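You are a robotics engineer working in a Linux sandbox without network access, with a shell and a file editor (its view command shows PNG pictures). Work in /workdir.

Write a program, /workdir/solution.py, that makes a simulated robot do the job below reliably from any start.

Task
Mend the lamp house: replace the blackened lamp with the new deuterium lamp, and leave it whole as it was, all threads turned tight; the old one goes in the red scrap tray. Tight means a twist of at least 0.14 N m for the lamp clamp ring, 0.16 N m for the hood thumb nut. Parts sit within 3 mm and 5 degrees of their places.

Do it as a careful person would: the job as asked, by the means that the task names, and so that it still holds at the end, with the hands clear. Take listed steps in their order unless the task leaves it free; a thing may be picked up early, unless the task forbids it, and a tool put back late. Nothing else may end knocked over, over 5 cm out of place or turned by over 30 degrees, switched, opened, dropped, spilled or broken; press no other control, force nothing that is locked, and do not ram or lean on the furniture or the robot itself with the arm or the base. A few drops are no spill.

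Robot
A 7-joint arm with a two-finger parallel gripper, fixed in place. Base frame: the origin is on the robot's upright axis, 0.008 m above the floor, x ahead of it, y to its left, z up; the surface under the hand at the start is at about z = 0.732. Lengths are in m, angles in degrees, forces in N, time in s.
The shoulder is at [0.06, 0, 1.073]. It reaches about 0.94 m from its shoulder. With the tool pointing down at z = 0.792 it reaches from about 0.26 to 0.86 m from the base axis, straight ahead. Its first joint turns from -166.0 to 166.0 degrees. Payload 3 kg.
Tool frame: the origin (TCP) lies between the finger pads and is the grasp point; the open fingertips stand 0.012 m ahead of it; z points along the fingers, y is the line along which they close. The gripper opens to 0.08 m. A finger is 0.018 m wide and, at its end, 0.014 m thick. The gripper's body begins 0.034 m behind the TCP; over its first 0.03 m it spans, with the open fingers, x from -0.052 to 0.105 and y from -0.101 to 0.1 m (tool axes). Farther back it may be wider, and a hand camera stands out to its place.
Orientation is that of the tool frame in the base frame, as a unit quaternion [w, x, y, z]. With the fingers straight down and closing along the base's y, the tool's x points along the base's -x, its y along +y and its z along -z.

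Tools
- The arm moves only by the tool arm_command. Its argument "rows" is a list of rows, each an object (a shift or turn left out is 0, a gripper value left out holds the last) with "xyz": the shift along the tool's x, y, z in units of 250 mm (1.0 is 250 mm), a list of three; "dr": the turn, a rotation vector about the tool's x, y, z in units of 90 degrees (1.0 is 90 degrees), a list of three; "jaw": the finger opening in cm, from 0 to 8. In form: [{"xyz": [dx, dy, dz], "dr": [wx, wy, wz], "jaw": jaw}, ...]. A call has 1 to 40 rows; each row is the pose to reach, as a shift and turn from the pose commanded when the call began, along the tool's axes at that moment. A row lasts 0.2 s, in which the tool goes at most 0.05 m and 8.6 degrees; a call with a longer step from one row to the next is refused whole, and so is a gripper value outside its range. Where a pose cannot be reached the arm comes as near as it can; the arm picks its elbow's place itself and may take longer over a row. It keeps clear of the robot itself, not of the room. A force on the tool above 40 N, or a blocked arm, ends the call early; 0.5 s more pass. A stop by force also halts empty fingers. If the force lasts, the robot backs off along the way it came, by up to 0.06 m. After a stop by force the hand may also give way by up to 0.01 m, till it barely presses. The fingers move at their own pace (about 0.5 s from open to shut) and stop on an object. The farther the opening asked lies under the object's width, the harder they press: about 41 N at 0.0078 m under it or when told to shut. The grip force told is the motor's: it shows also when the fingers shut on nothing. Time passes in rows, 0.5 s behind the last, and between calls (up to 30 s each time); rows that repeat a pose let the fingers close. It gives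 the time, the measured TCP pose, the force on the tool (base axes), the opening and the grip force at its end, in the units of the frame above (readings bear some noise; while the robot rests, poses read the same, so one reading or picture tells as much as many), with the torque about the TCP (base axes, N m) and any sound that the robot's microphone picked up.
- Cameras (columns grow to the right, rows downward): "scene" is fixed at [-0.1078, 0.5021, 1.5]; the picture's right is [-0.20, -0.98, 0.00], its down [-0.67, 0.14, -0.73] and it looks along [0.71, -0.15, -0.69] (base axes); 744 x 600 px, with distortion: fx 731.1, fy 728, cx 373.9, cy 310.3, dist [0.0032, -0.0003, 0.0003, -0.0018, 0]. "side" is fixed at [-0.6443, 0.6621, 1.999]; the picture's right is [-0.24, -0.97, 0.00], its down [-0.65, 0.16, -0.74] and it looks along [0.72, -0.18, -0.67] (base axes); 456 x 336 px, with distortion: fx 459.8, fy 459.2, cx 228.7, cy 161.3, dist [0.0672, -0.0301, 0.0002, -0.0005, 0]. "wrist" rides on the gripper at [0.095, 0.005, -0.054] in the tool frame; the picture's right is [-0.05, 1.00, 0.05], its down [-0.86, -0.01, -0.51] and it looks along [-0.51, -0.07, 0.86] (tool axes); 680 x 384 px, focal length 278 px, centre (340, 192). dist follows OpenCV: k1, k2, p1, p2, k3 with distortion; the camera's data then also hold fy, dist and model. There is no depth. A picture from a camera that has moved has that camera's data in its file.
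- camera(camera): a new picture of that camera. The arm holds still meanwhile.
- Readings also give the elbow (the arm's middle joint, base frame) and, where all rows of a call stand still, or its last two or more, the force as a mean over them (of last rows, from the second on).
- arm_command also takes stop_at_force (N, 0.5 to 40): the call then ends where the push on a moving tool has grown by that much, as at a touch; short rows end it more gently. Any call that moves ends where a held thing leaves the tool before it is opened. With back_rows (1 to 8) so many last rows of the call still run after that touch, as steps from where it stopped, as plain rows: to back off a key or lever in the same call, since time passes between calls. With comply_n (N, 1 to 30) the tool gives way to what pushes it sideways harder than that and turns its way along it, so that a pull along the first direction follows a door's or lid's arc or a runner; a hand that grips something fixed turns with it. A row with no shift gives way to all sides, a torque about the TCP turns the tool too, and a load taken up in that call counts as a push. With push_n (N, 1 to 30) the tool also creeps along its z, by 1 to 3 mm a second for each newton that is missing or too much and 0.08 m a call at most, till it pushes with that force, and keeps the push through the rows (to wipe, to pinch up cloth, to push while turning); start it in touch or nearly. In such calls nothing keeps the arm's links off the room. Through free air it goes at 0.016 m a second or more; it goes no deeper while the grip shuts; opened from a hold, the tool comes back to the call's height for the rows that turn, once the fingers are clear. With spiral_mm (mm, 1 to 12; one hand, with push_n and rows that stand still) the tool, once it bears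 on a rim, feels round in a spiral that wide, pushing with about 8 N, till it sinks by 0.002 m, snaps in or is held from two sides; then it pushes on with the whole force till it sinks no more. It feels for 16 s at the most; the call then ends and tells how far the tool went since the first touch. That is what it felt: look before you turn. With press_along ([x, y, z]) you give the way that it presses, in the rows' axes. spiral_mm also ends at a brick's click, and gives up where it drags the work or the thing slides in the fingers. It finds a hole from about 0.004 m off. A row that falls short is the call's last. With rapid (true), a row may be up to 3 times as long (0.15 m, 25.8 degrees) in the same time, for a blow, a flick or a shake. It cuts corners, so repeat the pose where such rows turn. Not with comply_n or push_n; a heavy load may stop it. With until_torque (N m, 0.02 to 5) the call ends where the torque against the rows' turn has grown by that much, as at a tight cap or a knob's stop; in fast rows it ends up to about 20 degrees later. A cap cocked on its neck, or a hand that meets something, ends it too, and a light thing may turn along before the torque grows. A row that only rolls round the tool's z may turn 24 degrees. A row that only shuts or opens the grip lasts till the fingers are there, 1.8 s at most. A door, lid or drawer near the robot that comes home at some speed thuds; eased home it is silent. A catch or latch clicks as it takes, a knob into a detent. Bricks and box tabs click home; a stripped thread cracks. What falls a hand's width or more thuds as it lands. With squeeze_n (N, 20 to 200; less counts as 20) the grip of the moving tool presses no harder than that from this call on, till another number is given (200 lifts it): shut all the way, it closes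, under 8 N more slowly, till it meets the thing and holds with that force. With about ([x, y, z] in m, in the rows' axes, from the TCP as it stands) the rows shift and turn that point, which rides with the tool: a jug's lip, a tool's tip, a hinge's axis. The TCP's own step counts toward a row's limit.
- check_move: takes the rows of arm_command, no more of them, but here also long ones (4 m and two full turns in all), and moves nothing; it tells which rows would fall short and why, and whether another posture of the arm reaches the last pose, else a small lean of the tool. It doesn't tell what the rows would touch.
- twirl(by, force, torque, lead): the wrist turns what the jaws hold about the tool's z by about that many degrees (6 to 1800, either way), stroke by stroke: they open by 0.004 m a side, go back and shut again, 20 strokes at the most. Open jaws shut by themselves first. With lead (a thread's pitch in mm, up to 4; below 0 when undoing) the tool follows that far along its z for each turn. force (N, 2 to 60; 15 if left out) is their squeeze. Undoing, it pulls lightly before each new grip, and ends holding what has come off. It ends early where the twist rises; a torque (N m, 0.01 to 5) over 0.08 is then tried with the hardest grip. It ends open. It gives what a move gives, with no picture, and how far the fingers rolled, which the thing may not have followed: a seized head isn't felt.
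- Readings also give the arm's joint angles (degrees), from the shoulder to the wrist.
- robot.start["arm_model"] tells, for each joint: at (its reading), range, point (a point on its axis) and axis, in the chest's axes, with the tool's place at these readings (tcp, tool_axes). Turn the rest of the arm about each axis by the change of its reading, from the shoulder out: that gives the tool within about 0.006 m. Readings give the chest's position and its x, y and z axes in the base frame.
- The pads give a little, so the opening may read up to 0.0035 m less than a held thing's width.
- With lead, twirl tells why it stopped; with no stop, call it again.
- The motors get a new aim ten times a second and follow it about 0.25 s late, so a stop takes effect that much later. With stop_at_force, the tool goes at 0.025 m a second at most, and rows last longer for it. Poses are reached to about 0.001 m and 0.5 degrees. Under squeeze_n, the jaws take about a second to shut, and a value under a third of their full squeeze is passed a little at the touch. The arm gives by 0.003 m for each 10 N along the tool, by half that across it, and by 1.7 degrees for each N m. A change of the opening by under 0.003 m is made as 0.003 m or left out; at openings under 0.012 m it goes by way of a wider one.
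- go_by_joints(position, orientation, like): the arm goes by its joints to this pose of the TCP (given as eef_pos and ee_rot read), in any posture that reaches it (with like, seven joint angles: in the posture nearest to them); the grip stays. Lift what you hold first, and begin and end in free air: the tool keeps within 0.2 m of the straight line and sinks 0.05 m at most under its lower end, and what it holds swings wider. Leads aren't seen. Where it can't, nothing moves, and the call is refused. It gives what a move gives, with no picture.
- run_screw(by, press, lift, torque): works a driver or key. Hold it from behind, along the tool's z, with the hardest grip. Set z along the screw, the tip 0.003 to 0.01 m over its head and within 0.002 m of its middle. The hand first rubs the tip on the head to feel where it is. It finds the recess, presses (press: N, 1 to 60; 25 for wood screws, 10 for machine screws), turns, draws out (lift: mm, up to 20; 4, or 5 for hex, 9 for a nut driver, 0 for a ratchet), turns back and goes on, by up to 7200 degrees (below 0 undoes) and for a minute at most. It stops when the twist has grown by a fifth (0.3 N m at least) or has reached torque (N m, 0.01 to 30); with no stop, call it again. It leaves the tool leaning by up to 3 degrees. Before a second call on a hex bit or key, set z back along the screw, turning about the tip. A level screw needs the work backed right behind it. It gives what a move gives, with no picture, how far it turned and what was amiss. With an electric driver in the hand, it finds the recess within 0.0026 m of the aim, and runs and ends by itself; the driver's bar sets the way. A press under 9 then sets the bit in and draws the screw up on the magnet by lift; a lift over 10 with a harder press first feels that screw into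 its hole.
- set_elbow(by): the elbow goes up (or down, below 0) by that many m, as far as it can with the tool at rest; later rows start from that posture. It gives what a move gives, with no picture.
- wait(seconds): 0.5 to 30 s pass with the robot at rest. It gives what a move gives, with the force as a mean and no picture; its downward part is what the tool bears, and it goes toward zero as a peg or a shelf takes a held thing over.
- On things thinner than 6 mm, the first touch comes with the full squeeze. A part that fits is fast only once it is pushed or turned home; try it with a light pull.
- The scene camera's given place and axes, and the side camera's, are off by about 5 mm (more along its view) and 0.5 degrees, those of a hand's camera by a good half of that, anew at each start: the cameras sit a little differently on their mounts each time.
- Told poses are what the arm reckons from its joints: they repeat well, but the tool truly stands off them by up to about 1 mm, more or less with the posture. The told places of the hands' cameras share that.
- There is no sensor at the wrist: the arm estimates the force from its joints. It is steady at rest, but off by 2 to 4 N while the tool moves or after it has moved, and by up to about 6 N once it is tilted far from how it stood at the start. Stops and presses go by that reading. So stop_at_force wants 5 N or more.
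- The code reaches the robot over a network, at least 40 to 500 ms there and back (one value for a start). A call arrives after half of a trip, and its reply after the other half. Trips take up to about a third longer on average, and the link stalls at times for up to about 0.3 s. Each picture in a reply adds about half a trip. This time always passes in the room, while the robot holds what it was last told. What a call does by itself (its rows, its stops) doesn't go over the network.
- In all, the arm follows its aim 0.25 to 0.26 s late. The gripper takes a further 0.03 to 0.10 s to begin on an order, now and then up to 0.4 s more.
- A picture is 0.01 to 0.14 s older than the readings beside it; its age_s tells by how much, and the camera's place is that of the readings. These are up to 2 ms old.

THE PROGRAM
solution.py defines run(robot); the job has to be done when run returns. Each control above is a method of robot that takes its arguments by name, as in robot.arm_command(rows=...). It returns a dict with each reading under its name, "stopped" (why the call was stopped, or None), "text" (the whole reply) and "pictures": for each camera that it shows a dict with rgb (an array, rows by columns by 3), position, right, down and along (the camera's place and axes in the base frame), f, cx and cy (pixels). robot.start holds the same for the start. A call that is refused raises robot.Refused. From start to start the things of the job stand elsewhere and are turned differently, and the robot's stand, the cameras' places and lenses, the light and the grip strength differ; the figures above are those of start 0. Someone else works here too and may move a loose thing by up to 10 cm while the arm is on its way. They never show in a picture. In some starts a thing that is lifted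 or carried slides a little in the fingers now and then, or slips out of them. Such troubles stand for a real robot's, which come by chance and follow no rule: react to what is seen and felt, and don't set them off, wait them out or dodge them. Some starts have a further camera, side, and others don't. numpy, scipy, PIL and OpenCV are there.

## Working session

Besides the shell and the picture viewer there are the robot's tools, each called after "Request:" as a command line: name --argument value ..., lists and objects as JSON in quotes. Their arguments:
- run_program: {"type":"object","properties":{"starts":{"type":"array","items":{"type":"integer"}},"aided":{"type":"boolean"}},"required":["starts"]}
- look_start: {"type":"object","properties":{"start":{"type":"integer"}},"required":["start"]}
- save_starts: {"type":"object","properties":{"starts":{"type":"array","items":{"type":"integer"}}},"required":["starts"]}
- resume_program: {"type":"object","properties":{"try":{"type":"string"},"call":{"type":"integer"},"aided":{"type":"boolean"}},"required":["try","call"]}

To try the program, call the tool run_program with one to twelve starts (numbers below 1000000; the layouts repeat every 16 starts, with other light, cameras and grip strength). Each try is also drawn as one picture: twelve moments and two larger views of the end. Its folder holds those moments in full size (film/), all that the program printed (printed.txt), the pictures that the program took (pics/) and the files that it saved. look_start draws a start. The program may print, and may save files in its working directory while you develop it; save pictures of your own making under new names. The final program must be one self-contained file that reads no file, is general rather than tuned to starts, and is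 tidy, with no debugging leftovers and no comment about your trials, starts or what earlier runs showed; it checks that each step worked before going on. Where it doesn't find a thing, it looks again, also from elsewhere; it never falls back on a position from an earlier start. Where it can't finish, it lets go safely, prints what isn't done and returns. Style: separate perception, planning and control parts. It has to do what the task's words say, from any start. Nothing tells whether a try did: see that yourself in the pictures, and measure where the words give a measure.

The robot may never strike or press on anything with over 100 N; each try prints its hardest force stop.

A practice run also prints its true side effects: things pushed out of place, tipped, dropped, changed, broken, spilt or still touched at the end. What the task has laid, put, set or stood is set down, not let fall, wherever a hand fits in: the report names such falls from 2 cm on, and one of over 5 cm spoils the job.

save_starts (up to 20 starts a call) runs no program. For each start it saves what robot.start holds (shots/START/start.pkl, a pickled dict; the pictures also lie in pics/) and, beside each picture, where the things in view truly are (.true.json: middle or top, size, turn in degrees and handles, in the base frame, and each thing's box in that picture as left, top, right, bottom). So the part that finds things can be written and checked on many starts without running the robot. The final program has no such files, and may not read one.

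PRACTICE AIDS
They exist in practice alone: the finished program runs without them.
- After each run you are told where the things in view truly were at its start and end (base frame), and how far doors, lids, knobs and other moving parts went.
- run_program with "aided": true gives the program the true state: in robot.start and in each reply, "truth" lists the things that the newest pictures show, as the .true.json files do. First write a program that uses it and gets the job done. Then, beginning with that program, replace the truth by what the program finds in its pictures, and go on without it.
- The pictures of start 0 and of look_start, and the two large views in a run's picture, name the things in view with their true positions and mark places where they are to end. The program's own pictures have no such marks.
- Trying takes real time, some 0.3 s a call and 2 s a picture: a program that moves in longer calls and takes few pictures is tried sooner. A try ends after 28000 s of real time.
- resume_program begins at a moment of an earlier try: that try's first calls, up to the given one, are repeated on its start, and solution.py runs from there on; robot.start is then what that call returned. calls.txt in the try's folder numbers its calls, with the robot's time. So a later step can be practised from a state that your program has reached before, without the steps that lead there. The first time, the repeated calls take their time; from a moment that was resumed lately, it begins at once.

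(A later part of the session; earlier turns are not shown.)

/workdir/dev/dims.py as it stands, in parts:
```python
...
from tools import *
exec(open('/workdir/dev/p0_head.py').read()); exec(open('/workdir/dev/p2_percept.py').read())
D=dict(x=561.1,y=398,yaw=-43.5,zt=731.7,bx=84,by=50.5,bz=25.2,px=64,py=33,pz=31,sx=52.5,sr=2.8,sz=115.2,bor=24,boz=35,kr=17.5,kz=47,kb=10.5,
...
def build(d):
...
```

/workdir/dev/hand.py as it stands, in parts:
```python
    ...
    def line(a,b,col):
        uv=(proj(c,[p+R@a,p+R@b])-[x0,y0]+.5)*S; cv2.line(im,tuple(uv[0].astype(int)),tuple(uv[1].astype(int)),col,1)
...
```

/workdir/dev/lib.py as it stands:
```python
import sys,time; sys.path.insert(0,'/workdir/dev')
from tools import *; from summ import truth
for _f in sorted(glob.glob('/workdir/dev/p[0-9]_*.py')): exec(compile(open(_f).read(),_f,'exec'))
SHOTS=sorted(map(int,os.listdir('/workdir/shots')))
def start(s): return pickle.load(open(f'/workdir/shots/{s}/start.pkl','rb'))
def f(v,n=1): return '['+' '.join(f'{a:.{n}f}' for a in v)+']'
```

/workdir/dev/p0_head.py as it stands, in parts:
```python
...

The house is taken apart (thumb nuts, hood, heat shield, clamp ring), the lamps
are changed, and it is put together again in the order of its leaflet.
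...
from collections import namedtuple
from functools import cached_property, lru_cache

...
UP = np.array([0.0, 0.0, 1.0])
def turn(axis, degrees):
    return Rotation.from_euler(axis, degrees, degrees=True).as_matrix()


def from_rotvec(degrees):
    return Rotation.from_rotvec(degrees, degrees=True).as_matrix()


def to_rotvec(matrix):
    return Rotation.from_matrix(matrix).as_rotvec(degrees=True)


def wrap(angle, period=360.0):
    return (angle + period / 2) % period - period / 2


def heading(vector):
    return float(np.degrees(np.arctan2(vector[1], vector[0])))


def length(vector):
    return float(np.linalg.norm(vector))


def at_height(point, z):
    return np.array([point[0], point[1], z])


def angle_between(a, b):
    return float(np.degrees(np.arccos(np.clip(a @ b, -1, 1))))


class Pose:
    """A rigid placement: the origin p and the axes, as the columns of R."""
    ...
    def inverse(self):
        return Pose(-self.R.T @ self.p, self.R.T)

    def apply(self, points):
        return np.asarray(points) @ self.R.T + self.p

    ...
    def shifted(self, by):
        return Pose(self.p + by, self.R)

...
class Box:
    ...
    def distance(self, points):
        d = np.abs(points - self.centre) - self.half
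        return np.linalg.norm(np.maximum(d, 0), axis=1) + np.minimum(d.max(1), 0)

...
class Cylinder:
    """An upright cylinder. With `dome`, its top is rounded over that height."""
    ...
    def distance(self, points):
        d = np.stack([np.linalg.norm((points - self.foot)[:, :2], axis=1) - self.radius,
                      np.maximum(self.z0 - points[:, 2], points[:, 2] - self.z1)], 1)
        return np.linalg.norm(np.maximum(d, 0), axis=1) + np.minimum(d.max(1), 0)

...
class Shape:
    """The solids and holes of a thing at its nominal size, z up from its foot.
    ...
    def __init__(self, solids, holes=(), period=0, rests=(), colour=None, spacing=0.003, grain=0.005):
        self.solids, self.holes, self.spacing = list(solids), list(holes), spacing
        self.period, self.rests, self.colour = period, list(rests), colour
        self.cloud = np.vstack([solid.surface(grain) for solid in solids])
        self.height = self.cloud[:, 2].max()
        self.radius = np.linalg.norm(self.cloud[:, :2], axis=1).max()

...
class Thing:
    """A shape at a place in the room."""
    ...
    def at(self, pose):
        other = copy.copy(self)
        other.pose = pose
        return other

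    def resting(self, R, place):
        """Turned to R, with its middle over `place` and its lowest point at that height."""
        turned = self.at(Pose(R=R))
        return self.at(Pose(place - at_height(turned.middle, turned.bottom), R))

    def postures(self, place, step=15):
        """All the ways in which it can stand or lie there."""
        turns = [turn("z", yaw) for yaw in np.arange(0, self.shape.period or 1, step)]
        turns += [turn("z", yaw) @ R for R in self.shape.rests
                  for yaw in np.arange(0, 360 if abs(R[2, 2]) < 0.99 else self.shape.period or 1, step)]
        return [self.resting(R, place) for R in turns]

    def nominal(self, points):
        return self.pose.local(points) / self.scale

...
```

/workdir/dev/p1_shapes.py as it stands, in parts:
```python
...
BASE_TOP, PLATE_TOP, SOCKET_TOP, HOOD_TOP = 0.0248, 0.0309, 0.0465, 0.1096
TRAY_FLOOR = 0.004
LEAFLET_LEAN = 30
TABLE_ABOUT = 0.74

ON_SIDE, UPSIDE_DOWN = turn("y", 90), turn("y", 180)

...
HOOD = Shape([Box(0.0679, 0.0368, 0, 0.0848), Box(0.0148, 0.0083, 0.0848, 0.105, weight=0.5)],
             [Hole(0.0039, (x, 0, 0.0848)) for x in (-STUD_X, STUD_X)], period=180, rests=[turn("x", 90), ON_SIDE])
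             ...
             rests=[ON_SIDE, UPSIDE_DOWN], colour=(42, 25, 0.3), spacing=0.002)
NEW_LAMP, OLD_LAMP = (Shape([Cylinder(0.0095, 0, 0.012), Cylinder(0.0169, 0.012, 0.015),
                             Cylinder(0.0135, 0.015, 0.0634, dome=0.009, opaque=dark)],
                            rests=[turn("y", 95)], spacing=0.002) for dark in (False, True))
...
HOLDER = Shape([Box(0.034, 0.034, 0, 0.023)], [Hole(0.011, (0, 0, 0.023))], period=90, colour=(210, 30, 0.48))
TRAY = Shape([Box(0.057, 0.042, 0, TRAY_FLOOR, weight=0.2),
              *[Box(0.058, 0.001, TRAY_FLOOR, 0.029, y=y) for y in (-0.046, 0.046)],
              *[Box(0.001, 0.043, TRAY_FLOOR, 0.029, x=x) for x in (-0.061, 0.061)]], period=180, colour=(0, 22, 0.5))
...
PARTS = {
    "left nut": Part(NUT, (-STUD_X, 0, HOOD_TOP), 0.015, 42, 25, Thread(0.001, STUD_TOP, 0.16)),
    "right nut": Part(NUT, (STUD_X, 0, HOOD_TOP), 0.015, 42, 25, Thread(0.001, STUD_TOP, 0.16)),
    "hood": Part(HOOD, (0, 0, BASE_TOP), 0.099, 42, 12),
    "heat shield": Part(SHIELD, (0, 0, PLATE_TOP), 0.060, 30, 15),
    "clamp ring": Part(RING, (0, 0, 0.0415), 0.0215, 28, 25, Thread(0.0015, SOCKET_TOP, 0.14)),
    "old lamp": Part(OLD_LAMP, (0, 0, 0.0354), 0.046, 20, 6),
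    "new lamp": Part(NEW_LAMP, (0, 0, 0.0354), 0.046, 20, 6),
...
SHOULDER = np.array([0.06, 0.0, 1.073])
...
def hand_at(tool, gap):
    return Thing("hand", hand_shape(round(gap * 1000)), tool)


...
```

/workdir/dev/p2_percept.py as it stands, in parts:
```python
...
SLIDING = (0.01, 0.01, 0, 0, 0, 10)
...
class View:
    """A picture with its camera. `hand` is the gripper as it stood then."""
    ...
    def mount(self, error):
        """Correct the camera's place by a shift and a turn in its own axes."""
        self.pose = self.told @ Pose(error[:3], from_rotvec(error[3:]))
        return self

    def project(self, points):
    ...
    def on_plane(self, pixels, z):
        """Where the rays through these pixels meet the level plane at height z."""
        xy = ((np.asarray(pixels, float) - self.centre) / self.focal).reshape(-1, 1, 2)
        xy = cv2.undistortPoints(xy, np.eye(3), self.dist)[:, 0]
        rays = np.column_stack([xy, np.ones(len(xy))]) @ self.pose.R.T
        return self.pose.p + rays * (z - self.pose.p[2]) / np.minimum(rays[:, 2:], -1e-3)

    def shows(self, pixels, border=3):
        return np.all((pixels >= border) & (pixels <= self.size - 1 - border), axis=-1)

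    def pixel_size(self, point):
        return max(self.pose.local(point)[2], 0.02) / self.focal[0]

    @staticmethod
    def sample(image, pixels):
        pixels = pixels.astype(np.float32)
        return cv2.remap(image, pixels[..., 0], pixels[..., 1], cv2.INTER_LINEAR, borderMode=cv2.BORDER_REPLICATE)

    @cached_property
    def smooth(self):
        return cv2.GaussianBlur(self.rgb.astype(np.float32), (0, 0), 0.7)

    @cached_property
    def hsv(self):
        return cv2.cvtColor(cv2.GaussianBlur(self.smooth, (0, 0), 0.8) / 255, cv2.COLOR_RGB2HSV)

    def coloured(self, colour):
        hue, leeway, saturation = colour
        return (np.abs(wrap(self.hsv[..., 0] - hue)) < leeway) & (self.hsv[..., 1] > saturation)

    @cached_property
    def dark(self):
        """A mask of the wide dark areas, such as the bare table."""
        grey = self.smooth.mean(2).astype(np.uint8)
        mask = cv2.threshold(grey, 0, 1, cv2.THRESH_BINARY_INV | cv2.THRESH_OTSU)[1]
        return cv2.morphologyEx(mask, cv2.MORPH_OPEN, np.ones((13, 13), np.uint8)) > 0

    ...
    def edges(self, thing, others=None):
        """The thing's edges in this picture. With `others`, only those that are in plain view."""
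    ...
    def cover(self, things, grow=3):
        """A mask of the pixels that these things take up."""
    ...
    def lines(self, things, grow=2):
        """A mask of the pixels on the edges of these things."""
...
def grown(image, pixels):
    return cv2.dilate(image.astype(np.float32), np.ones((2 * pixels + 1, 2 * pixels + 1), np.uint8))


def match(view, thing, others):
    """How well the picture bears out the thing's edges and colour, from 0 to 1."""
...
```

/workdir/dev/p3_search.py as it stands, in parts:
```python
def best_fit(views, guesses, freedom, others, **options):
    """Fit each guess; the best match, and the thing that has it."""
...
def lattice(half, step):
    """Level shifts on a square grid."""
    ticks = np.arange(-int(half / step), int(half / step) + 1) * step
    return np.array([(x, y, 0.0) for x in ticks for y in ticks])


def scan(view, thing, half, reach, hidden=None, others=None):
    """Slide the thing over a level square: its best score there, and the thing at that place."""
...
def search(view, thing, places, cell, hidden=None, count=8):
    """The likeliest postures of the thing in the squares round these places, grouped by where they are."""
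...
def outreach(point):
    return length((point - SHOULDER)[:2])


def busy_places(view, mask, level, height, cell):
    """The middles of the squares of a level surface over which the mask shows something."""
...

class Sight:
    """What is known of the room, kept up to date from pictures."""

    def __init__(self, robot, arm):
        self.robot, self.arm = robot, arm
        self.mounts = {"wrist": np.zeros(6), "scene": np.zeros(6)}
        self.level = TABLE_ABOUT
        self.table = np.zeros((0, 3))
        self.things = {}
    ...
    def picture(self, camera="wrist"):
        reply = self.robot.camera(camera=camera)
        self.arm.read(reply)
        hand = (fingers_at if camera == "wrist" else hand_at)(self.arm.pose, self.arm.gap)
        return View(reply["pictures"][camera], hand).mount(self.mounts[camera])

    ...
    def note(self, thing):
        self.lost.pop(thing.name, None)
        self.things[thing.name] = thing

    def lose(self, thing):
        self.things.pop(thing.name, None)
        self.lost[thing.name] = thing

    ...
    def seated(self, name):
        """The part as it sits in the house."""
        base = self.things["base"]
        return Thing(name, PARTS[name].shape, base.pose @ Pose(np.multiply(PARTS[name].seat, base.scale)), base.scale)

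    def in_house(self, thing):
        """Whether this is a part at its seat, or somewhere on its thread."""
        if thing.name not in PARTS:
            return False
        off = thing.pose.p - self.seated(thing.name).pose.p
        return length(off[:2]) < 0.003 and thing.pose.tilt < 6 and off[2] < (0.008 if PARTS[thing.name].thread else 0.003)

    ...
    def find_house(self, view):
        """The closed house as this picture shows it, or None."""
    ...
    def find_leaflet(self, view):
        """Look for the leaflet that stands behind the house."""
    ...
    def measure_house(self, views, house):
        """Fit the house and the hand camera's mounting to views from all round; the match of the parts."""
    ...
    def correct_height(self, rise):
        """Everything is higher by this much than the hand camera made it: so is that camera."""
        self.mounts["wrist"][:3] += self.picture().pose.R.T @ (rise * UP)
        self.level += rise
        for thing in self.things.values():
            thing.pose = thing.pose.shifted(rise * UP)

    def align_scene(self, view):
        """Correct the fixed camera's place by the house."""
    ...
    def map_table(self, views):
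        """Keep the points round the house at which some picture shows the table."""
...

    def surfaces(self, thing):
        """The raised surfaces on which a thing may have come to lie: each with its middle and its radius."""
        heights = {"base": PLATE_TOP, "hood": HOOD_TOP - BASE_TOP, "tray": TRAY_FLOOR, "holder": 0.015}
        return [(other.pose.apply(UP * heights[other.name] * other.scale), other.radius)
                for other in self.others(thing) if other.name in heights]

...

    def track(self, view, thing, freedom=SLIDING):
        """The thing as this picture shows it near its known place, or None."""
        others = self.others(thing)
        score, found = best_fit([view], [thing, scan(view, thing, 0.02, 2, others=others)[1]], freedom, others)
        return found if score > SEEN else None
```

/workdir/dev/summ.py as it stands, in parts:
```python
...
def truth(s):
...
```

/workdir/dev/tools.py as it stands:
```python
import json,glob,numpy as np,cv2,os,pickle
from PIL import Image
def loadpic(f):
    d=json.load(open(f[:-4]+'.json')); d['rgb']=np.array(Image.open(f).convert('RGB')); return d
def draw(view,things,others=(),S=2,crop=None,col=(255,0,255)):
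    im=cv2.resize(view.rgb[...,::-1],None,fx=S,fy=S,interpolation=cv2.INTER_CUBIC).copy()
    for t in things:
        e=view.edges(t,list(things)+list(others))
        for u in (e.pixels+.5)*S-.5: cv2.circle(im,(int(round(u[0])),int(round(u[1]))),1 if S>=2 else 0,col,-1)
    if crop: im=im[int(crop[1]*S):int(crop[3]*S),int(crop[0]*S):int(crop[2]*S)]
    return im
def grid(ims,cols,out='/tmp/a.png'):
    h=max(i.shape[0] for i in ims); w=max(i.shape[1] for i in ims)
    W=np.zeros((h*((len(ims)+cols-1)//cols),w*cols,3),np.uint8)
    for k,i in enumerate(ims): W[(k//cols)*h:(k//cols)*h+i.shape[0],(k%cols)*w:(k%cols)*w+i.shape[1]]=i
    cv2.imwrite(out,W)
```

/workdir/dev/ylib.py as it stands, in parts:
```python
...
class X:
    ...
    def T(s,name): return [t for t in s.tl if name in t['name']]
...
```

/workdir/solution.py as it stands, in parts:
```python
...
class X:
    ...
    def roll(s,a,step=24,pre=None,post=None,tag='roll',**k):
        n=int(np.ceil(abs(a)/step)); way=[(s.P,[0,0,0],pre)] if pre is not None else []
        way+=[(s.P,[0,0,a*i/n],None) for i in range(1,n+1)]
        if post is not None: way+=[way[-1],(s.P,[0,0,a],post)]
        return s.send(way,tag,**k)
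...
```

```bash
cd /workdir && python3 - <<'E'
p='/workdir/dev/p2_percept.py'; s=open(p).read()
s=s.replace('''    @staticmethod
    def slopes(''','''    @cached_property
    def sharp(self):
        """A mask of the pixels on clear edges."""
        xx, _, yy, faint = np.moveaxis(self.tensor, -1, 0)
        return np.sqrt(xx + yy) > 2.5 * faint

    @staticmethod
    def slopes(''')
open(p,'w').write(s)
p='/workdir/dev/p3_search.py'; s=open(p).read()
a=s.index("    def surfaces(self"); b=s.index("    def track(self")
s=s[:a]+'''    def finds(self, view, thing, near=None, on=None):
        """Where this picture may show the thing, on the table or `on` another: scores and things, the best first."""
        others = self.others(thing)
        level = on.pose.p[2] + SURFACES[on.name] * on.scale if on else self.level
        hidden = view.cover([view.hand, *(other for other in others if other is not on)])
        if on:
            hidden |= view.lines([on])
        clue = view.coloured(thing.shape.colour) if thing.shape.colour else view.sharp
        cell = max(0.04, 1.2 * thing.radius)
        places = busy_places(view, patches(view, clue & ~hidden, thing, level), level, thing.height / 3, cell)
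        places = [place for place in places
                  if (near is None or length((place - near)[:2]) < cell + 0.02)
                  and (on.distance([place])[0] < cell if on else self.on_table(view, place))]
        finds = []
        for group in search(view, thing, places, cell, hidden, count=5):
            score, found = best_fit([view], group, SLIDING, others, reaches=(4, 3, 2, 2),
                                    scale=0.0 if thing.name in PARTS else 0.03)
            if not on or on.distance([at_height(found.middle, level)])[0] < 0.007:
                finds.append((score * (1 - clutter(view, found, hidden)), found))
        return sorted((find for find in finds if find[0] > 0.45), key=lambda find: -find[0])

    @staticmethod
    def on_table(view, place):
        """Whether the picture shows the dark table top round this place."""
        pixels = np.clip(np.round(view.project(place + lattice(0.06, 0.02))).astype(int), 0, view.size - 1)
        return view.dark[pixels[:, 1], pixels[:, 0]].mean() > 0.1

'''+s[b:]
s=s.replace('''class Sight:''','''def patches(view, mask, thing, level):
    """The patches of the mask that are neither too small nor too large to be the thing."""
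    _, labels, stats, middles = cv2.connectedComponentsWithStats(grown(mask, 1).astype(np.uint8))
    sizes = stats[:, 2:4].max(1) * [view.pixel_size(point) for point in view.on_plane(middles, level)]
    across = np.hypot(2 * thing.radius, thing.height)
    return mask & ((0.25 * across < sizes) & (sizes < 2 * across + 0.05))[labels]


def clutter(view, thing, hidden):
    """How much there is round the thing's outline that nothing explains, from 0 to 1."""
    band = view.cover([thing], 9) & ~view.cover([thing], 3) & ~hidden
    return min(1.0, 2 * np.sum(view.sharp & band) / (band.sum() + 1))


class Sight:''')
open(p,'w').write(s)
p='/workdir/dev/p1_shapes.py'; s=open(p).read()
s=s.replace('''TABLE_ABOUT = 0.74
''','''TABLE_ABOUT = 0.74
SURFACES = {"base": PLATE_TOP, "hood": HOOD_TOP - BASE_TOP, "tray": TRAY_FLOOR, "holder": 0.017}
''')
open(p,'w').write(s)
E
export OMP_NUM_THREADS=1; python3 /tmp/t6.py 0 > /tmp/o0 2>&1 & python3 /tmp/t6.py 1 > /tmp/o1 2>&1; wait; cat /tmp/o0 /tmp/o1 | sort -n | sed 's/house.*| tray/tray/'
```

```text
0 tray [0.74] e=3 a=0 | holder [0.95] | new lamp [0.76 0.47] e=2 tilt=0 t=4.0+4.7
1 tray [0.73] e=8 a=1 | holder [0.77] | new lamp [0.74 0.56] e=1 tilt=0 t=3.9+5.4
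2 tray [0.73] e=3 a=2 | holder [0.86] | new lamp [0.68 0.52 0.49] e=2 tilt=95 t=3.3+8.2
3 tray [0.77] e=3 a=-0 | holder [0.86] | new lamp [0.60] e=2 tilt=0 t=3.2+6.8
4 tray [0.76] e=3 a=-0 | holder [0.93] e=2 tilt=0 | new lamp [0.71 0.47 0.47] e=1 tilt=0 t=3.5+6.5
5 tray [0.77] e=4 a=-0 | holder [0.86] e=1 tilt=0 | new lamp [0.84 0.80 0.50] e=2 tilt=0 t=3.0+5.0
6 tray [0.70] e=2 a=1 | holder [0.92] | new lamp [0.76 0.56] e=1 tilt=0 t=3.1+5.6
7 tray [0.73] e=2 a=0 | holder [0.89] e=2 tilt=0 | new lamp [0.76 0.71] e=4 tilt=0 t=3.2+4.5
8 tray [0.70] e=2 a=1 | holder [0.99] | new lamp [0.80 0.57 0.52 0.45] e=1 tilt=0 t=3.7+7.3
9 tray [0.83] e=4 a=2 | holder [0.75] | new lamp [0.78 0.67] e=2 tilt=0 t=3.7+5.3
10 tray [0.71] e=10 a=1 | holder [0.85] e=4 tilt=0 | new lamp [0.89 0.59 0.56] e=9 tilt=0 t=3.7+7.7
11 tray [0.75 0.49] e=8 a=1 | holder [0.92] | new lamp [0.77 0.58] e=3 tilt=0 t=4.6+5.3
12 tray [0.70] e=3 a=2 | holder [0.92] | new lamp [0.78 0.55 0.48] e=2 tilt=0 t=3.9+5.0
13 tray [0.71] e=4 a=0 | holder [0.71] | new lamp [0.81 0.56 0.54] e=2 tilt=0 t=3.4+10.5
14 tray [0.68] e=2 a=-1 | holder [0.87] | new lamp [0.83 0.73] e=3 tilt=0 t=3.2+5.8
15 tray [0.75] e=1 a=1 | holder [0.90] | new lamp [0.84 0.77 0.47 0.46] e=2 tilt=0 t=2.7+6.6
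16 tray [0.76] e=1 a=-0 | holder [0.90] e=3 tilt=0 | new lamp [0.84 0.45] e=2 tilt=0 t=3.3+5.7
17 tray [0.80] e=3 a=-0 | holder [0.91] | new lamp [0.77 0.60 0.52] e=1 tilt=0 t=3.6+5.0
18 tray [0.73] e=1 a=0 | holder [0.88] e=1 tilt=0 | new lamp [] t=3.5+8.0
19 tray [0.74] e=4 a=0 | holder [0.98] | new lamp [0.60] e=2 tilt=0 t=3.5+8.0
20 tray [0.82] e=2 a=-2 | holder [0.94] | new lamp [0.75 0.60 0.55] e=1 tilt=0 t=4.1+7.5
21 tray [0.52] e=9 a=0 | holder [0.95] | new lamp [0.71 0.49] e=8 tilt=0 t=3.6+5.9
22 tray [0.67] e=2 a=-0 | holder [0.95] | new lamp [0.68 0.49 0.47 0.45] e=2 tilt=0 t=4.3+7.9
23 tray [0.78] e=3 a=1 | holder [0.96] | new lamp [0.78] e=5 tilt=0 t=3.6+5.6
24 tray [0.78] e=3 a=4 | holder [0.90] | new lamp [0.80] e=1 tilt=0 t=3.4+5.6
25 tray [0.82] e=3 a=1 | holder [0.76] | new lamp [0.78 0.72] e=4 tilt=0 t=4.0+5.1
26 tray [0.76] e=3 a=-0 | holder [0.87] e=3 tilt=0 | new lamp [0.88 0.63] e=3 tilt=0 t=2.8+5.3
27 tray [0.79] e=3 a=-0 | holder [0.88] e=2 tilt=0 | new lamp [0.75 0.60 0.46] e=4 tilt=0 t=3.6+4.8
28 tray [0.80] e=3 a=1 | holder [0.71] | new lamp [0.81 0.71 0.55 0.46] e=2 tilt=0 t=3.2+5.5
29 tray [0.75] e=2 a=0 | holder [0.67] | new lamp [0.79 0.62] e=2 tilt=0 t=2.9+5.6
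30 tray [0.75] e=4 a=-1 | holder [0.88] | new lamp [0.81 0.55 0.46] e=6 tilt=0 t=3.6+6.8
31 tray [0.64] e=1 a=1 | holder [] | new lamp [0.74 0.64 0.51 0.45] e=1 tilt=0 t=3.8+7.6
34 tray [0.72] e=7 a=1 | holder [0.88] | new lamp [0.68 0.67 0.60 0.45] e=3 tilt=95 t=3.9+9.8
50 tray [0.76] e=6 a=3 | holder [0.88] | new lamp [0.72 0.48] e=1 tilt=95 t=3.8+7.8
1002 tray [0.83] e=3 a=0 | holder [0.91] e=1 tilt=0 | new lamp [0.85 0.70 0.50 0.45] e=2 tilt=0 t=3.7+5.6
5007 tray [0.76] e=1 a=1 | holder [0.95] | new lamp [0.86 0.60 0.51 0.47] e=1 tilt=0 t=2.9+7.1
```

```bash
cd /workdir && cat > /tmp/t7.py <<'E'
exec(open('/workdir/dev/lib.py').read())
ims=[]
for s in (2,18,34,50):
    d=start(s); v=View(d['pictures']['scene']); T=truth(s); l=T['new deuterium lamp'][0]; print(l); zt=l['foot_top_z'][0]
    L=Thing('new lamp',NEW_LAMP,Pose(),1.02)
    sc,b=best_fit([v],[scan(v,g,.03,1)[1] for g in L.postures(at_height(l['centre'],zt))],SLIDING,()); print(sc,b.pose.yaw,b.pose.tilt,heading(b.pose.R[:,2]),clutter(v,b,v.dark&False))
    u=v.project(b.middle).astype(int); c=(u[0]-35,u[1]-35,u[0]+35,u[1]+35)
    ims+=[draw(v,[b],S=6,crop=c)]
    m=cv2.resize((v.sharp[c[1]:c[3],c[0]:c[2]]*255).astype(np.uint8),None,fx=6,fy=6,interpolation=0); ims.append(np.dstack([m]*3))
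v=View(loadpic('runs/007_start0/pics/157_wrist.png')).mount(np.array([1.3e-3,-4.7e-3,.3e-3,.07,.02,.03]))
for sh,px in((OLD_LAMP,(535,211)),(NEW_LAMP,(557,288))):
    p=v.on_plane([px],.7316+.02)[0]
    sc,b=best_fit([v],[scan(v,g,.03,1)[1] for g in Thing('l',sh,Pose()).postures(at_height(p,.7316))],SLIDING,()); print(sc,b.pose.tilt)
    c=(px[0]-52,px[1]-52,px[0]+52,px[1]+52); ims+=[draw(v,[b],S=4,crop=c),draw(v,[],S=4,crop=c)]
grid(ims,4)
E
python3 /tmp/t7.py
```

```text
{'name': 'new deuterium lamp', 'centre': [0.39, 0.463, 0.748], 'size': [0.034, 0.034, 0.065], 'yaw': 123.0, 'tilt': 95, 'foot_top_z': [0.725, 0.771]}
0.7195432992636603 54.48414230246466 95.0 -125.51585769753534 0.13481363996827914
{'name': 'new deuterium lamp', 'centre': [0.39, 0.463, 0.748], 'size': [0.034, 0.034, 0.065], 'yaw': 123.0, 'tilt': 95, 'foot_top_z': [0.725, 0.771]}
0.6632404322292849 54.53476296614125 95.0 -125.46523703385877 0.11311861743912019
{'name': 'new deuterium lamp', 'centre': [0.39, 0.463, 0.748], 'size': [0.034, 0.034, 0.065], 'yaw': 123.0, 'tilt': 95, 'foot_top_z': [0.725, 0.771]}
0.7313769788444415 55.13661711921393 95.0 -124.86338288078608 0.1297037630104083
{'name': 'new deuterium lamp', 'centre': [0.39, 0.463, 0.748], 'size': [0.034, 0.034, 0.065], 'yaw': 123.0, 'tilt': 95, 'foot_top_z': [0.725, 0.771]}
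0.7485086183413426 55.74330138371427 95.0 -124.25669861628573 0.04174573055028463
0.8242243693238562 95.0
0.8471227352463173 8.537736462515939e-07
```

View /tmp/a.png

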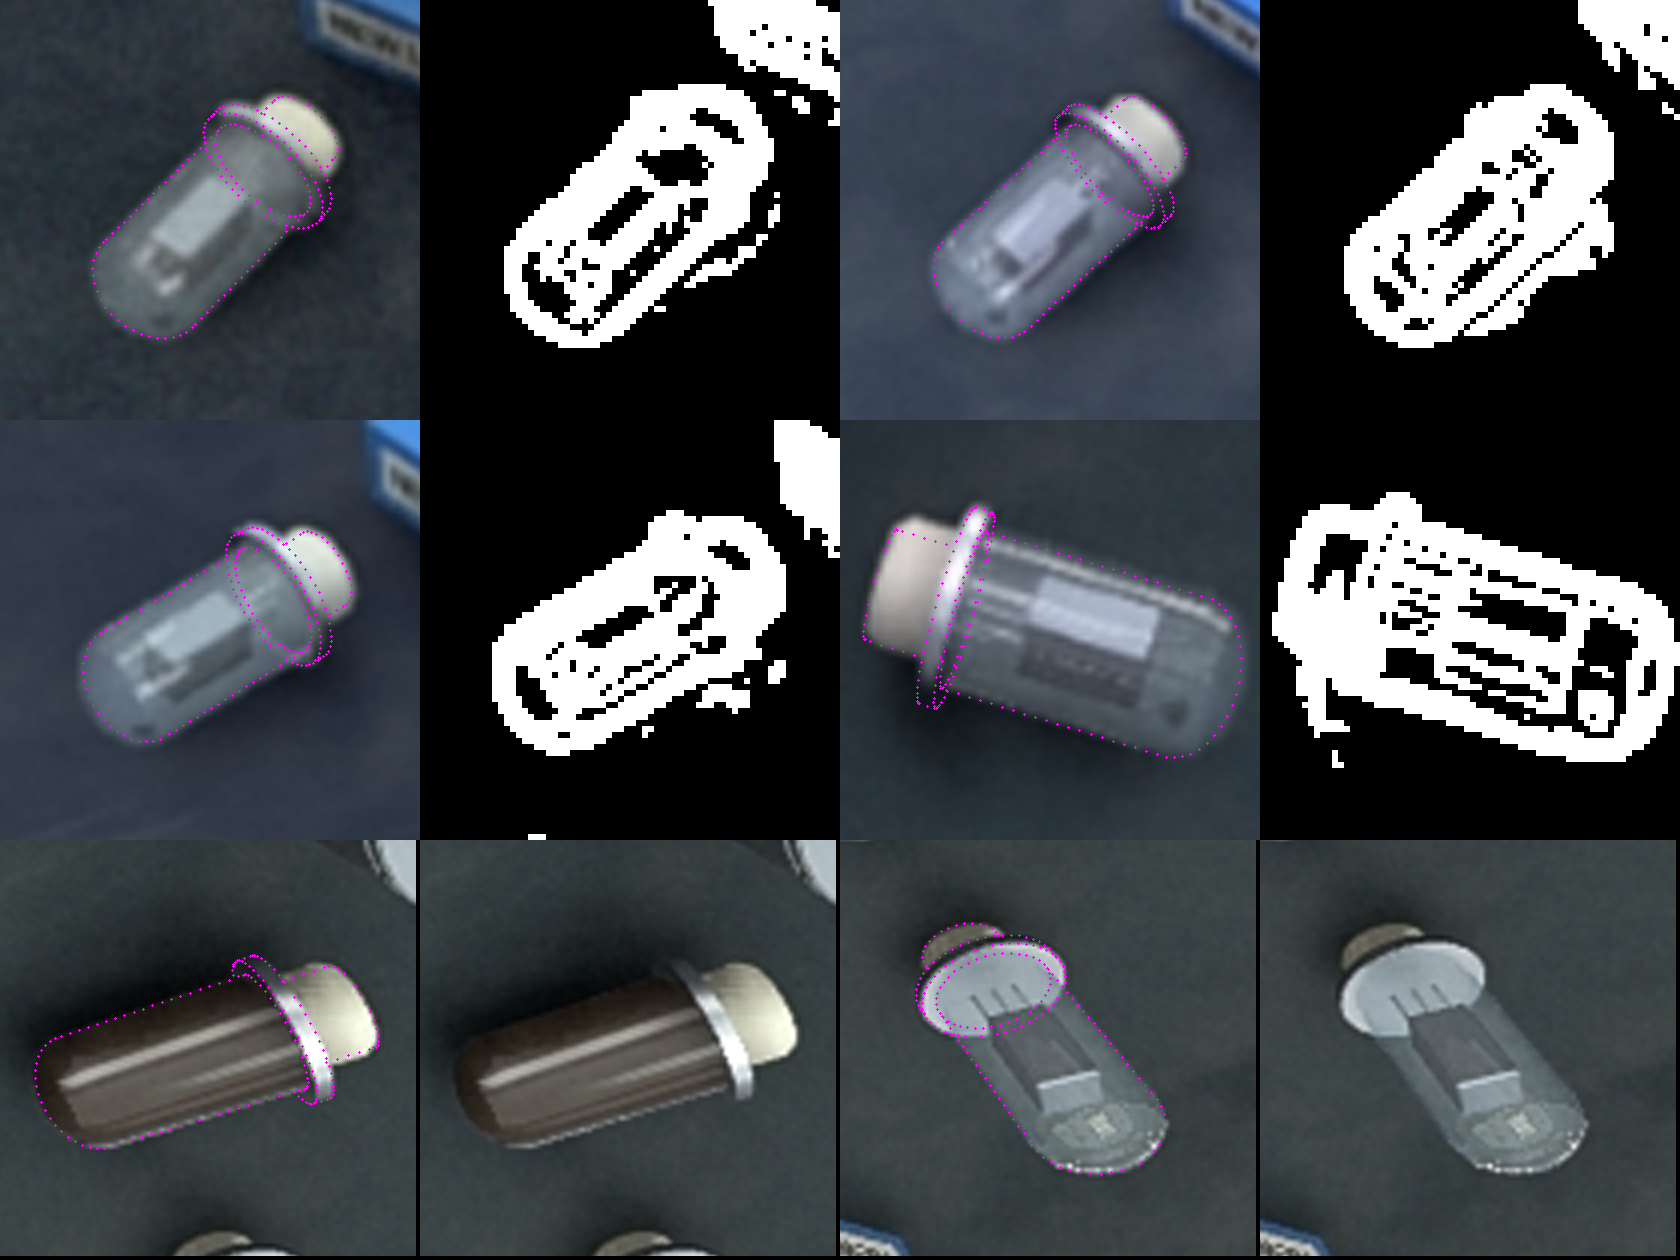

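```bash
cd /workdir && python3 - <<'E'
p='/workdir/dev/p1_shapes.py'; s=open(p).read()
s=s.replace("Cylinder(0.0095, 0, 0.012)","Cylinder(0.0102, 0, 0.012)"); open(p,'w').write(s)
p='/workdir/dev/p3_search.py'; s=open(p).read()
s=s.replace('''        clue = view.coloured(thing.shape.colour) if thing.shape.colour else view.sharp
        cell = max(0.04, 1.2 * thing.radius)
        places = busy_places(view, patches(view, clue & ~hidden, thing, level), level, thing.height / 3, cell)
''','''        clue = (view.coloured(thing.shape.colour) if thing.shape.colour else view.sharp) & (grown(hidden, 3) == 0)
        cell = max(0.04, 1.2 * thing.radius)
        places = busy_places(view, patches(view, clue, thing, level), level, thing.height / 3, cell)
''')
s=s.rstrip()+'''

    def spot(self, view, thing):
        """The loose thing, if this picture shows it at or near its known place."""
        found = self.track(view, thing)
        if found and clutter(view, found, view.cover([view.hand, *self.others(thing)])) < 0.5:
            return found
        return None

    def refresh(self, view):
        """Note where the loose things in plain view are, should they have been moved."""
        for thing in list(self.things.values()):
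            if thing.name in ("base", "leaflet") or self.in_house(thing) or view.pixel_size(thing.middle) > 0.0012:
                continue
            others = self.others(thing)
            if view.edges(thing, others).share > 0.7 and match(view, thing, others) < SEEN:
                found = self.spot(view, thing) or next((t for score, t in self.finds(view, thing) if score > 0.65), None)
                if found:
                    self.note(found)

    def house_in_place(self, view):
        """Whether the picture shows the house where it is taken to be."""
        base = self.things["base"]
        others = self.others(base)
        return view.edges(base, others).share < 0.15 or match(view, base, others) > 0.4

    def in_fingers(self, view, held):
        """The held part as the picture shows it in the tool frame, or None."""
        tool = self.arm.pose
        slides = [Pose((x, 0, z), turn("y", angle)) for x, z, angle in
                  itertools.product((0, -0.004, 0.004), (0, 0.004), (0, -10, 10))]
        guesses = [held.at(tool @ slide @ held.pose) for slide in slides]
        kept = best_fit([view], guesses[:1], BETWEEN_FINGERS, self.others(held), axes=tool.R)
        slid = best_fit([view], guesses[1:], BETWEEN_FINGERS, self.others(held), axes=tool.R, reaches=(9, 7, 5, 3, 2, 2))
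        score, found = slid if slid[0] > kept[0] + 0.05 else kept
        return found.at(tool.inverse() @ found.pose) if score > SEEN else None


'''
open(p,'w').write(s)
E
cat > dev/p4_plan.py <<'E'
# =============================================================================
# Planning
# =============================================================================

DOWN = np.diag([-1.0, 1.0, -1.0])
SPINS = (-98, 210)
ARM_LENGTH, WRIST_OFFSET, TOOL_LENGTH = 0.7194, 0.088, 0.207
KNUCKLE = Shape([Cylinder(0.065, -0.06, 0.06)], grain=0.05)
MARGINS = {"base": 0.0025, "leaflet": 0.015, "holder": 0.005, "tray": 0.003}
FREE = 0.015


def azimuth(point):
    return heading(point - SHOULDER)


def tool_pose(point, spin, tilt=0.0):
    """The tool pointing down: spun against the way from the shoulder, and tilted about its closing line."""
    return Pose(point, turn("z", azimuth(point) + spin) @ DOWN @ turn("y", tilt))


def spin_for(point, closing):
    """The spin at which the fingers close along this direction."""
    return wrap(heading(closing) - 90 - azimuth(point) - np.mean(SPINS)) + np.mean(SPINS)


def spin_of(tool):
    return spin_for(tool.p, tool.R[:, 1])


def tilt_of(tool):
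    return heading((-tool.R[2, 2], tool.R[2, 0]))


def lean_of(held):
    """The tilt of the tool at which the held thing is upright."""
    return heading((-held.pose.R[2, 2], held.pose.R[0, 2]))


def to_polar(tool):
    return np.array([azimuth(tool.p), outreach(tool.p), tool.p[2], spin_of(tool), tilt_of(tool)])


def from_polar(bearing, out, z, spin, tilt):
    return tool_pose(at_height(SHOULDER + turn("z", bearing)[:, 0] * out, z), spin, tilt)


def knuckle(tool):
    """Where the wrist's middle joint lies, beside the tool's axis."""
    wrist = tool.p - TOOL_LENGTH * tool.R[:, 2]
    inward = -turn("z", azimuth(tool.p))[:, 0]
    aside = inward - (inward @ tool.R[:, 2]) * tool.R[:, 2]
    return wrist + WRIST_OFFSET * aside / length(aside)


def slack(tool):
    """How much farther the arm could stretch."""
    if not SPINS[0] <= spin_of(tool) <= SPINS[1] or outreach(tool.p) < 0.24:
        return -1.0
    return ARM_LENGTH - length(knuckle(tool) - SHOULDER)


def width_of(thing, tool):
    """The thing's width between the finger pads."""
    points = tool.local(thing.cloud)
    return np.ptp(points[(np.abs(points[:, 0]) < 0.009) & (np.abs(points[:, 2]) < 0.01), 1])


def opening_for(thing, tool):
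    return min(0.08, width_of(thing, tool) + 0.014)


class Planner:
    """Chooses poses and paths at which the hand and its load are clear of what is known."""

    def __init__(self, sight, arm):
        self.sight, self.arm = sight, arm

    def clearance(self, tool, gap, held=None):
        bodies = [hand_at(tool, gap), Thing("knuckle", KNUCKLE, Pose(knuckle(tool)))]
        if held:
            bodies.append(held.at(tool @ held.pose))
        free = min(body.bottom for body in bodies) - self.sight.level - 0.002
        for thing in self.sight.things.values():
            cloud = thing.cloud
            for body in bodies:
                low, high = body.shape.bounds
                local = body.nominal(cloud)
                near = cloud[np.all((local > low - 0.04) & (local < high + 0.04), axis=1)]
                if len(near):
                    free = min(free, body.distance(near).min() - MARGINS.get(thing.name, 0.001))
        return free

    def lifted(self, tool, gap, most):
        """The pose raised just enough to be clear, or None."""
        rise = 0.0
        while rise <= most:
            free = self.clearance(tool.shifted(rise * UP), gap)
            if free >= 0:
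                return tool.shifted(rise * UP)
            rise += 0.0002 - free
        return None

    def hover(self, tool, gap, held=None, least=0.02):
        """The nearest pose over this one from which the hand can travel."""
        way = UP if held else (UP - tool.R[:, 2]) / length(UP - tool.R[:, 2])
        for rise in np.arange(least, 0.35, 0.005):
            if self.clearance(tool.shifted(rise * way), gap, held) >= FREE:
                break
        return tool.shifted(rise * way)

    def route(self, goal, gap):
        """A path round the arm's axis that is drawn taut over whatever is in the way."""
        start, end = to_polar(self.arm.aim), to_polar(goal)
        change = np.abs(end - start)
        steps = int(max(length((goal.p - self.arm.aim.p)[:2]) / 0.02, (change[0] + change[3] + change[4]) / 8)) + 1
        stations = np.linspace(start, end, steps + 1)
        for station in stations[1:-1]:
            while (short := FREE - self.clearance(from_polar(*station), gap, self.arm.held)) > 0:
                station[2] += short + 0.008
        for i, j in itertools.combinations(range(steps + 1), 2):
            stations[i:j + 1, 2] = np.maximum(stations[i:j + 1, 2], np.linspace(stations[i, 2], stations[j, 2], j - i + 1))
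        return [from_polar(*station) for station in stations[1:-1]] + [goal]

    def effort(self, tool):
        """How unwelcome a pose is, in degrees of tilt."""
        return (abs(tilt_of(tool)) + 0.02 * abs(spin_of(tool) - spin_of(self.arm.aim))
                + 3000 * max(0, 0.012 - slack(tool)))

    # Taking

    def grasps(self, thing):
        """The tool poses that take the part, those nearest to its axis first."""
        part, axis = PARTS[thing.name], thing.pose.R[:, 2]
        grip = part.grip if axis[2] > 0.9 else min(part.grip, part.shape.height - 0.006)
        point = thing.pose.apply(UP * thing.scale * (part.shape.height - grip if axis[2] < -0.9 else grip))
        if part.shape is HOOD:
            closings = [next(line for line in thing.pose.R.T[1::-1] if abs(line[2]) < 0.75)]
        elif abs(axis[2]) > 0.95:
            closings = [turn("z", self.sight.things["base"].pose.yaw + yaw)[:, 0] for yaw in range(0, 180, 15)]
        else:
            closings = [np.cross(UP, axis)]
        tools = [tool_pose(point, spin_for(point, side * closing), tilt)
                 for closing in closings for side in (-1, 1) for tilt in range(-30, 61, 5)]
        tools = [tool for tool in tools if slack(tool) > -0.004]
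        tools.sort(key=lambda tool: 2 * angle_between(-tool.R[:, 2], axis) + self.effort(tool))
        for _, alike in itertools.groupby(tools, key=lambda tool: round(tilt_of(tool))):
            rated = []
            for tool in alike:
                gap = opening_for(thing, tool)
                if tool := self.lifted(tool, gap, 0.006):
                    rated.append((self.effort(tool) - 500 * self.elbow_room(tool, gap, thing), tool))
            yield from (tool for _, tool in sorted(rated, key=lambda pair: pair[0]))

    def elbow_room(self, tool, gap, thing):
        """How far the hand stays from the thing's neighbours, up to 2 cm."""
        hand = hand_at(tool, gap)
        cloud = np.vstack([other.cloud for other in self.sight.things.values() if other.name != thing.name])
        cloud = cloud[(cloud[:, 2] > hand.bottom) & (np.linalg.norm(cloud - tool.p, axis=1) < 0.17)]
        return hand.distance(cloud).min(initial=0.02)

    def grasp(self, thing, target=None):
        """A grasp with which the part can be put at the target, else the best there is, else None."""
        first = None
        for tool in self.grasps(thing):
            first = first or tool
            held = thing.at(tool.inverse() @ thing.pose)
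            if target is None or self.placing(held, target):
                return tool
            if not self.fits_leaning(held):
                break
        return first

    # Putting

    @staticmethod
    def fits_leaning(held):
        return held.name.endswith("lamp") or abs(lean_of(held)) < 8

    def can_put(self, tool, held):
        return slack(tool) > 0.003 and self.clearance(tool, opening_for(held, Pose())) >= 0

    def placing(self, held, target):
        """The tool pose that brings the held part to the target or to a pose that looks the same, or None."""
        if not self.fits_leaning(held):
            return None
        options = []
        for yaw in range(0, 360, held.shape.period or 10):
            tool = target @ Pose(R=turn("z", yaw)) @ held.pose.inverse()
            if self.can_put(tool, held):
                room = self.elbow_room(tool, opening_for(held, Pose()), held)
                turned = 50 if held.shape.period and yaw else 0
                wound = -0.03 * spin_of(tool) if PARTS[held.name].thread else 0
                options.append((self.effort(tool) - 500 * room + turned + wound, tool))
        return min(options, key=lambda pair: pair[0], default=(0, None))[1]

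    def spots(self, held):
        """Free places on the table, the handiest first."""
        table = self.sight.table
        clouds = [(thing.cloud[::5, :2], thing.top - self.sight.level) for thing in self.sight.things.values()]
        rated = []
        for spot in table[::3]:
            if 0.38 < outreach(spot) < 0.70:
                inland = np.sum(np.linalg.norm(table - spot, axis=1) < 0.13) / (np.pi * 6.5 ** 2)
                room = [(np.linalg.norm(cloud - spot[:2], axis=1).min() - held.radius, top) for cloud, top in clouds]
                if inland > 0.75 and min(room)[0] > 0.035:
                    crowding = sum(max(0, (0.11 if top > 0.04 else 0.08) - free) for free, top in room)
                    rated.append((length((spot - self.arm.pose.p)[:2]) + 4 * crowding + max(0, 0.97 - inland), spot))
        return [spot for _, spot in sorted(rated, key=lambda pair: pair[0])]

    def parking(self, held):
        """The tool pose that sets the held part on the table: upright if it can, else on its side."""
        lean, settles = lean_of(held), PARTS[held.name].settles
        spins = np.arange(-90, SPINS[1], 15)
        for spot, rest, off in itertools.product(self.spots(held)[:12:3], (0, 90, 180), np.linspace(0, settles, 6)):
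            tilt = lean - np.sign(lean) * (rest + off)
            liked = spin_of(self.arm.aim) if rest == 0 else 180 if lean < 0 else 0
            for spin in sorted(spins, key=lambda spin: abs(spin - liked)) if abs(tilt) < 62 else ():
                tool = held.resting(tool_pose(spot, spin, tilt).R @ held.pose.R, spot).pose @ held.pose.inverse()
                if slack(tool) > 0.02 and self.can_put(tool, held):
                    return tool
        return None

    # Threads and looks

    def sweep(self, point, gap, spin):
        """The range of spins round this one through which the hand can turn over the point."""
        def end(step):
            reached = spin
            while SPINS[0] <= reached + step <= SPINS[1] and self.clearance(tool_pose(point, reached + step), gap) >= 0:
                reached += step
            return reached
        return end(-2), end(2)

    def viewpoint(self, point, height, spin):
        """A pose from which the hand camera looks at the point."""
        tool = from_polar(azimuth(point), np.clip(outreach(point), 0.36, 0.76), self.sight.level + height, spin, 0)
        return self.hover(tool, 0.08, self.arm.held, least=0)

    def lookouts(self, near):
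        """Poses that overlook the table, beginning over this point."""
        yield self.viewpoint(near, 0.25, 90)
        for bearing, out, spin in ((0, 0.45, 0), (25, 0.7, 180), (-25, 0.7, 180), (-45, 0.5, 90), (45, 0.5, 90)):
            bearing = np.clip(azimuth(near) + bearing, -40, 120)
            yield self.viewpoint(SHOULDER + turn("z", bearing)[:, 0] * out, 0.33, spin)


E
cat > dev/p5_control.py <<'E'
# =============================================================================
# Control
# =============================================================================

TOUCH = 6
SNUG = 0.3


class Mishap(Exception):
    """A step went wrong in a way that another attempt may mend."""


def between(start, goal, step, angle=8.0):
    """Poses on the straight way to the goal, no farther apart than the step and the angle."""
    shift, spin = goal.p - start.p, to_rotvec(start.R.T @ goal.R)
    n = int(max(length(shift) / step, length(spin) / angle)) + 1
    return [Pose(start.p + shift * i / n, start.R @ from_rotvec(spin * i / n)) for i in range(1, n + 1)]


class Arm:
    """The arm and its gripper: `pose` as measured, `aim` as commanded, and the part `held`, in the tool frame."""

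    def __init__(self, robot):
        self.robot = robot
        self.held = None
        self.read(robot.start)
        self.aim = self.pose

    def read(self, reply):
        self.pose = Pose(reply["eef_pos"], Rotation.from_quat(np.roll(reply["ee_rot"], -1)).as_matrix())
        self.gap, self.twist, self.stopped = reply["finger_gap"], reply["moment"][2], reply.get("stopped")

    @property
    def load(self):
        return self.held.at(self.pose @ self.held.pose)

    def send(self, steps, **options):
        """Go through these tool poses; a number among them is an opening for the fingers."""
        rows, goal, spin = [], self.aim, np.zeros(3)
        for step in steps:
            if isinstance(step, Pose):
                goal, short = step, to_rotvec(self.aim.R.T @ step.R)
                spin = min(short, short * (1 - 360 / max(length(short), 1e-6)), key=lambda way: length(way - spin))
            rows.append({"xyz": list(self.aim.local(goal.p) / 0.25), "dr": list(spin / 90)})
            if not isinstance(step, Pose):
                rows[-1]["jaw"] = 100 * step
        try:
            self.read(self.robot.arm_command(rows=rows, **options))
        except self.robot.Refused as refusal:
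            raise Mishap(f"a move was refused ({refusal})") from None
        if self.stopped:
            self.aim = self.aim_at_stop(goal, spin)
        else:
            self.aim = goal if length(self.pose.p - goal.p) < 0.006 else self.pose
        if self.held and (self.gap < 0.008 or "held thing left" in (self.stopped or "")):
            raise Mishap(f"the {self.held.name} slipped out of the fingers")

    def aim_at_stop(self, goal, spin):
        """The pose on the way to the goal that is as far along as the tool got."""
        shift, axis = goal.p - self.aim.p, spin / (length(spin) + 1e-6)
        return Pose(self.aim.p + shift * (shift @ (self.pose.p - self.aim.p)) / (shift @ shift + 1e-12),
                    self.aim.R @ from_rotvec(axis * (axis @ to_rotvec(self.aim.R.T @ self.pose.R))))

    def follow(self, path):
        """Travel through free air."""
        step, angle = (0.03, 8) if self.held else (0.045, 18)
        fine = [pose for a, b in zip([self.aim, *path], path) for pose in between(a, b, step / 4, angle / 4)]
        poses = [self.aim]
        for pose, following in zip(fine, fine[1:]):
            if len(between(poses[-1], following, step, angle)) > 1:
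                poses.append(pose)
        poses = poses[1:] + [path[-1]] * 2
        for first in range(0, len(poses), 40):
            self.send(poses[first:first + 40], rapid=not self.held)
            if self.stopped:
                raise Mishap(f"the arm was {self.stopped}")
        if length(self.pose.p - path[-1].p) > 0.006:
            raise Mishap("the arm fell short of its pose")
        self.aim = between(self.aim, self.pose, length(self.pose.p - self.aim.p) / 2.5 + 1e-9)[0]

    def ease(self, goal, step=0.004, expected=None):
        """Go there gently, and tell whether something is in the way. An unexpected touch is tried twice."""
        for _ in range(5):
            before = self.pose.p
            poses = between(self.aim, goal, step, 2)
            self.send(poses[:40], stop_at_force=TOUCH)
            if not self.stopped and len(poses) <= 40:
                return False
            if self.stopped and (length(self.pose.p - before) < 0.001
                                 or expected and length(self.pose.p - expected.p) < 0.002):
                break
        return True

    def land(self, goal):
        """Lower the tool until it bears on something; how far over the goal that was."""
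        if self.aim.p[2] - goal.p[2] < 0.012 or not self.ease(goal.shifted(0.006 * UP), 0.003):
            self.ease(goal.shifted(-0.008 * UP), 0.0015, expected=goal)
        return self.pose.p[2] - goal.p[2]

    def open(self, gap):
        self.held = None
        self.send([gap])

    def shut(self, squeeze):
        self.send([0.0, self.aim], squeeze_n=squeeze)

    def shift(self, by):
        self.send(between(self.aim, self.aim.shifted(by), 0.01))


class Strokes:
    """Turns a part on its upright thread, stroke by stroke, between two spins of the hand."""

    def __init__(self, arm, thread, point, lowest, spins, gap):
        self.arm, self.thread, self.point, self.lowest, self.gap = arm, thread, np.array(point), lowest, gap
        self.low, self.high = spins

    def arc(self, start, end, step, follow=False):
        """Poses from one spin to another. With `follow`, they climb with the thread."""
        spins = np.linspace(start, end, int(abs(end - start) / step) + 2)[1:]
        return [tool_pose(self.climbed((spin - start) * follow), spin) for spin in spins]

    def climbed(self, degrees):
        return at_height(self.point, max(self.lowest, self.point[2] + degrees / 360 * self.thread.pitch))

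    def regrip(self, spin):
        """The steps that take hold again at this spin."""
        way = self.arc(spin_of(self.arm.aim), spin, 23)
        return [self.gap, *way, way[-1], 0.0]

    def turn_to(self, spin, step, **options):
        """Turn the part; by how much that was."""
        start = spin_of(self.arm.aim)
        self.arm.send(self.arc(start, spin, step, follow=True), rapid=step > 8, **options)
        turned = spin_of(self.arm.aim) - start
        self.point = self.climbed(turned)
        return abs(turned)

    def comes_off(self, before=()):
        """After these steps, pull lightly and tell whether the part came along."""
        poses = [step for step in before if isinstance(step, Pose)] or [self.arm.aim]
        self.arm.send([*before, *[poses[-1].shifted(0.0035 * UP)] * 2], rapid=True)
        return self.arm.pose.p[2] - poses[-1].p[2] > 0.0024

    def undo(self):
        for _ in range(int(1.6 * 0.006 / self.thread.pitch * 360 / (self.high - self.low))):
            stroke = [tool_pose(self.point, spin_of(self.arm.aim)), *self.regrip(self.low),
                      *self.arc(self.low, self.high, 23, follow=True)]
            self.point = self.climbed(self.high - self.low)
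            if self.comes_off(stroke):
                return
        raise Mishap("the thread does not come undone")

    def tighten(self, free_turn):
        """Run the part down until the twist shows that it is tight; how far it was turned."""
        turned, steps, idle, felt = 0.0, 0, [], []
        while turned < free_turn + 900:
            spin = spin_of(self.arm.aim)
            if spin < self.low + 3 or not idle:
                self.arm.send(self.regrip(self.high), rapid=True)
                idle.append(self.arm.twist)
            elif steps:
                turned += self.turn_to(spin - 3, 4)
                steps -= 1
                felt.append(self.arm.twist - np.median(idle))
                if len(felt) > 2 and np.mean(felt[-2:]) > self.thread.tight + 0.13:
                    return turned
            else:
                hurry = turned + spin - self.low < free_turn - 180
                turned += self.turn_to(self.low, 23 if hurry else 8, until_torque=SNUG)
                if self.arm.stopped:
                    steps, felt = 14, []
                else:
                    idle.append(self.arm.twist)
        raise Mishap("the thread does not come tight")


E
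cat > dev/p6_job.py <<'E'
# =============================================================================
# The job
# =============================================================================

ATTEMPTS = 6


class Job:
    def __init__(self, robot):
        self.arm = Arm(robot)
        self.sight = Sight(robot, self.arm)
        self.plan = Planner(self.sight, self.arm)

    def steps(self):
        covers = ["left nut", "right nut", "hood", "heat shield", "clamp ring"]
        return [("find the lamp house, the tray and the new lamp", self.survey),
                *[(f"take off the {name}", partial(self.take_off, name)) for name in covers],
                ("put the old lamp in the scrap tray", self.scrap),
                *[(f"fit the {name}", partial(self.put_on, name)) for name in ["new lamp", *covers[::-1]]],
                ("check the result", self.check)]

    def run(self):
        steps = self.steps()
        while steps and self.attempt(steps[0][1], ATTEMPTS):
            steps.pop(0)
        self.attempt(self.stand_clear, 3)
        print("Not done: " + "; ".join(text for text, _ in steps) if steps else "The lamp house is mended.")

    def attempt(self, step, times):
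        for _ in range(times):
            try:
                self.free_hand()
                step()
                return True
            except Mishap as mishap:
                print(f"Trouble: {mishap}.")
        return False

    # Moving and looking

    def travel(self, goal):
        self.arm.follow(self.plan.route(goal, self.arm.gap))

    def rise(self):
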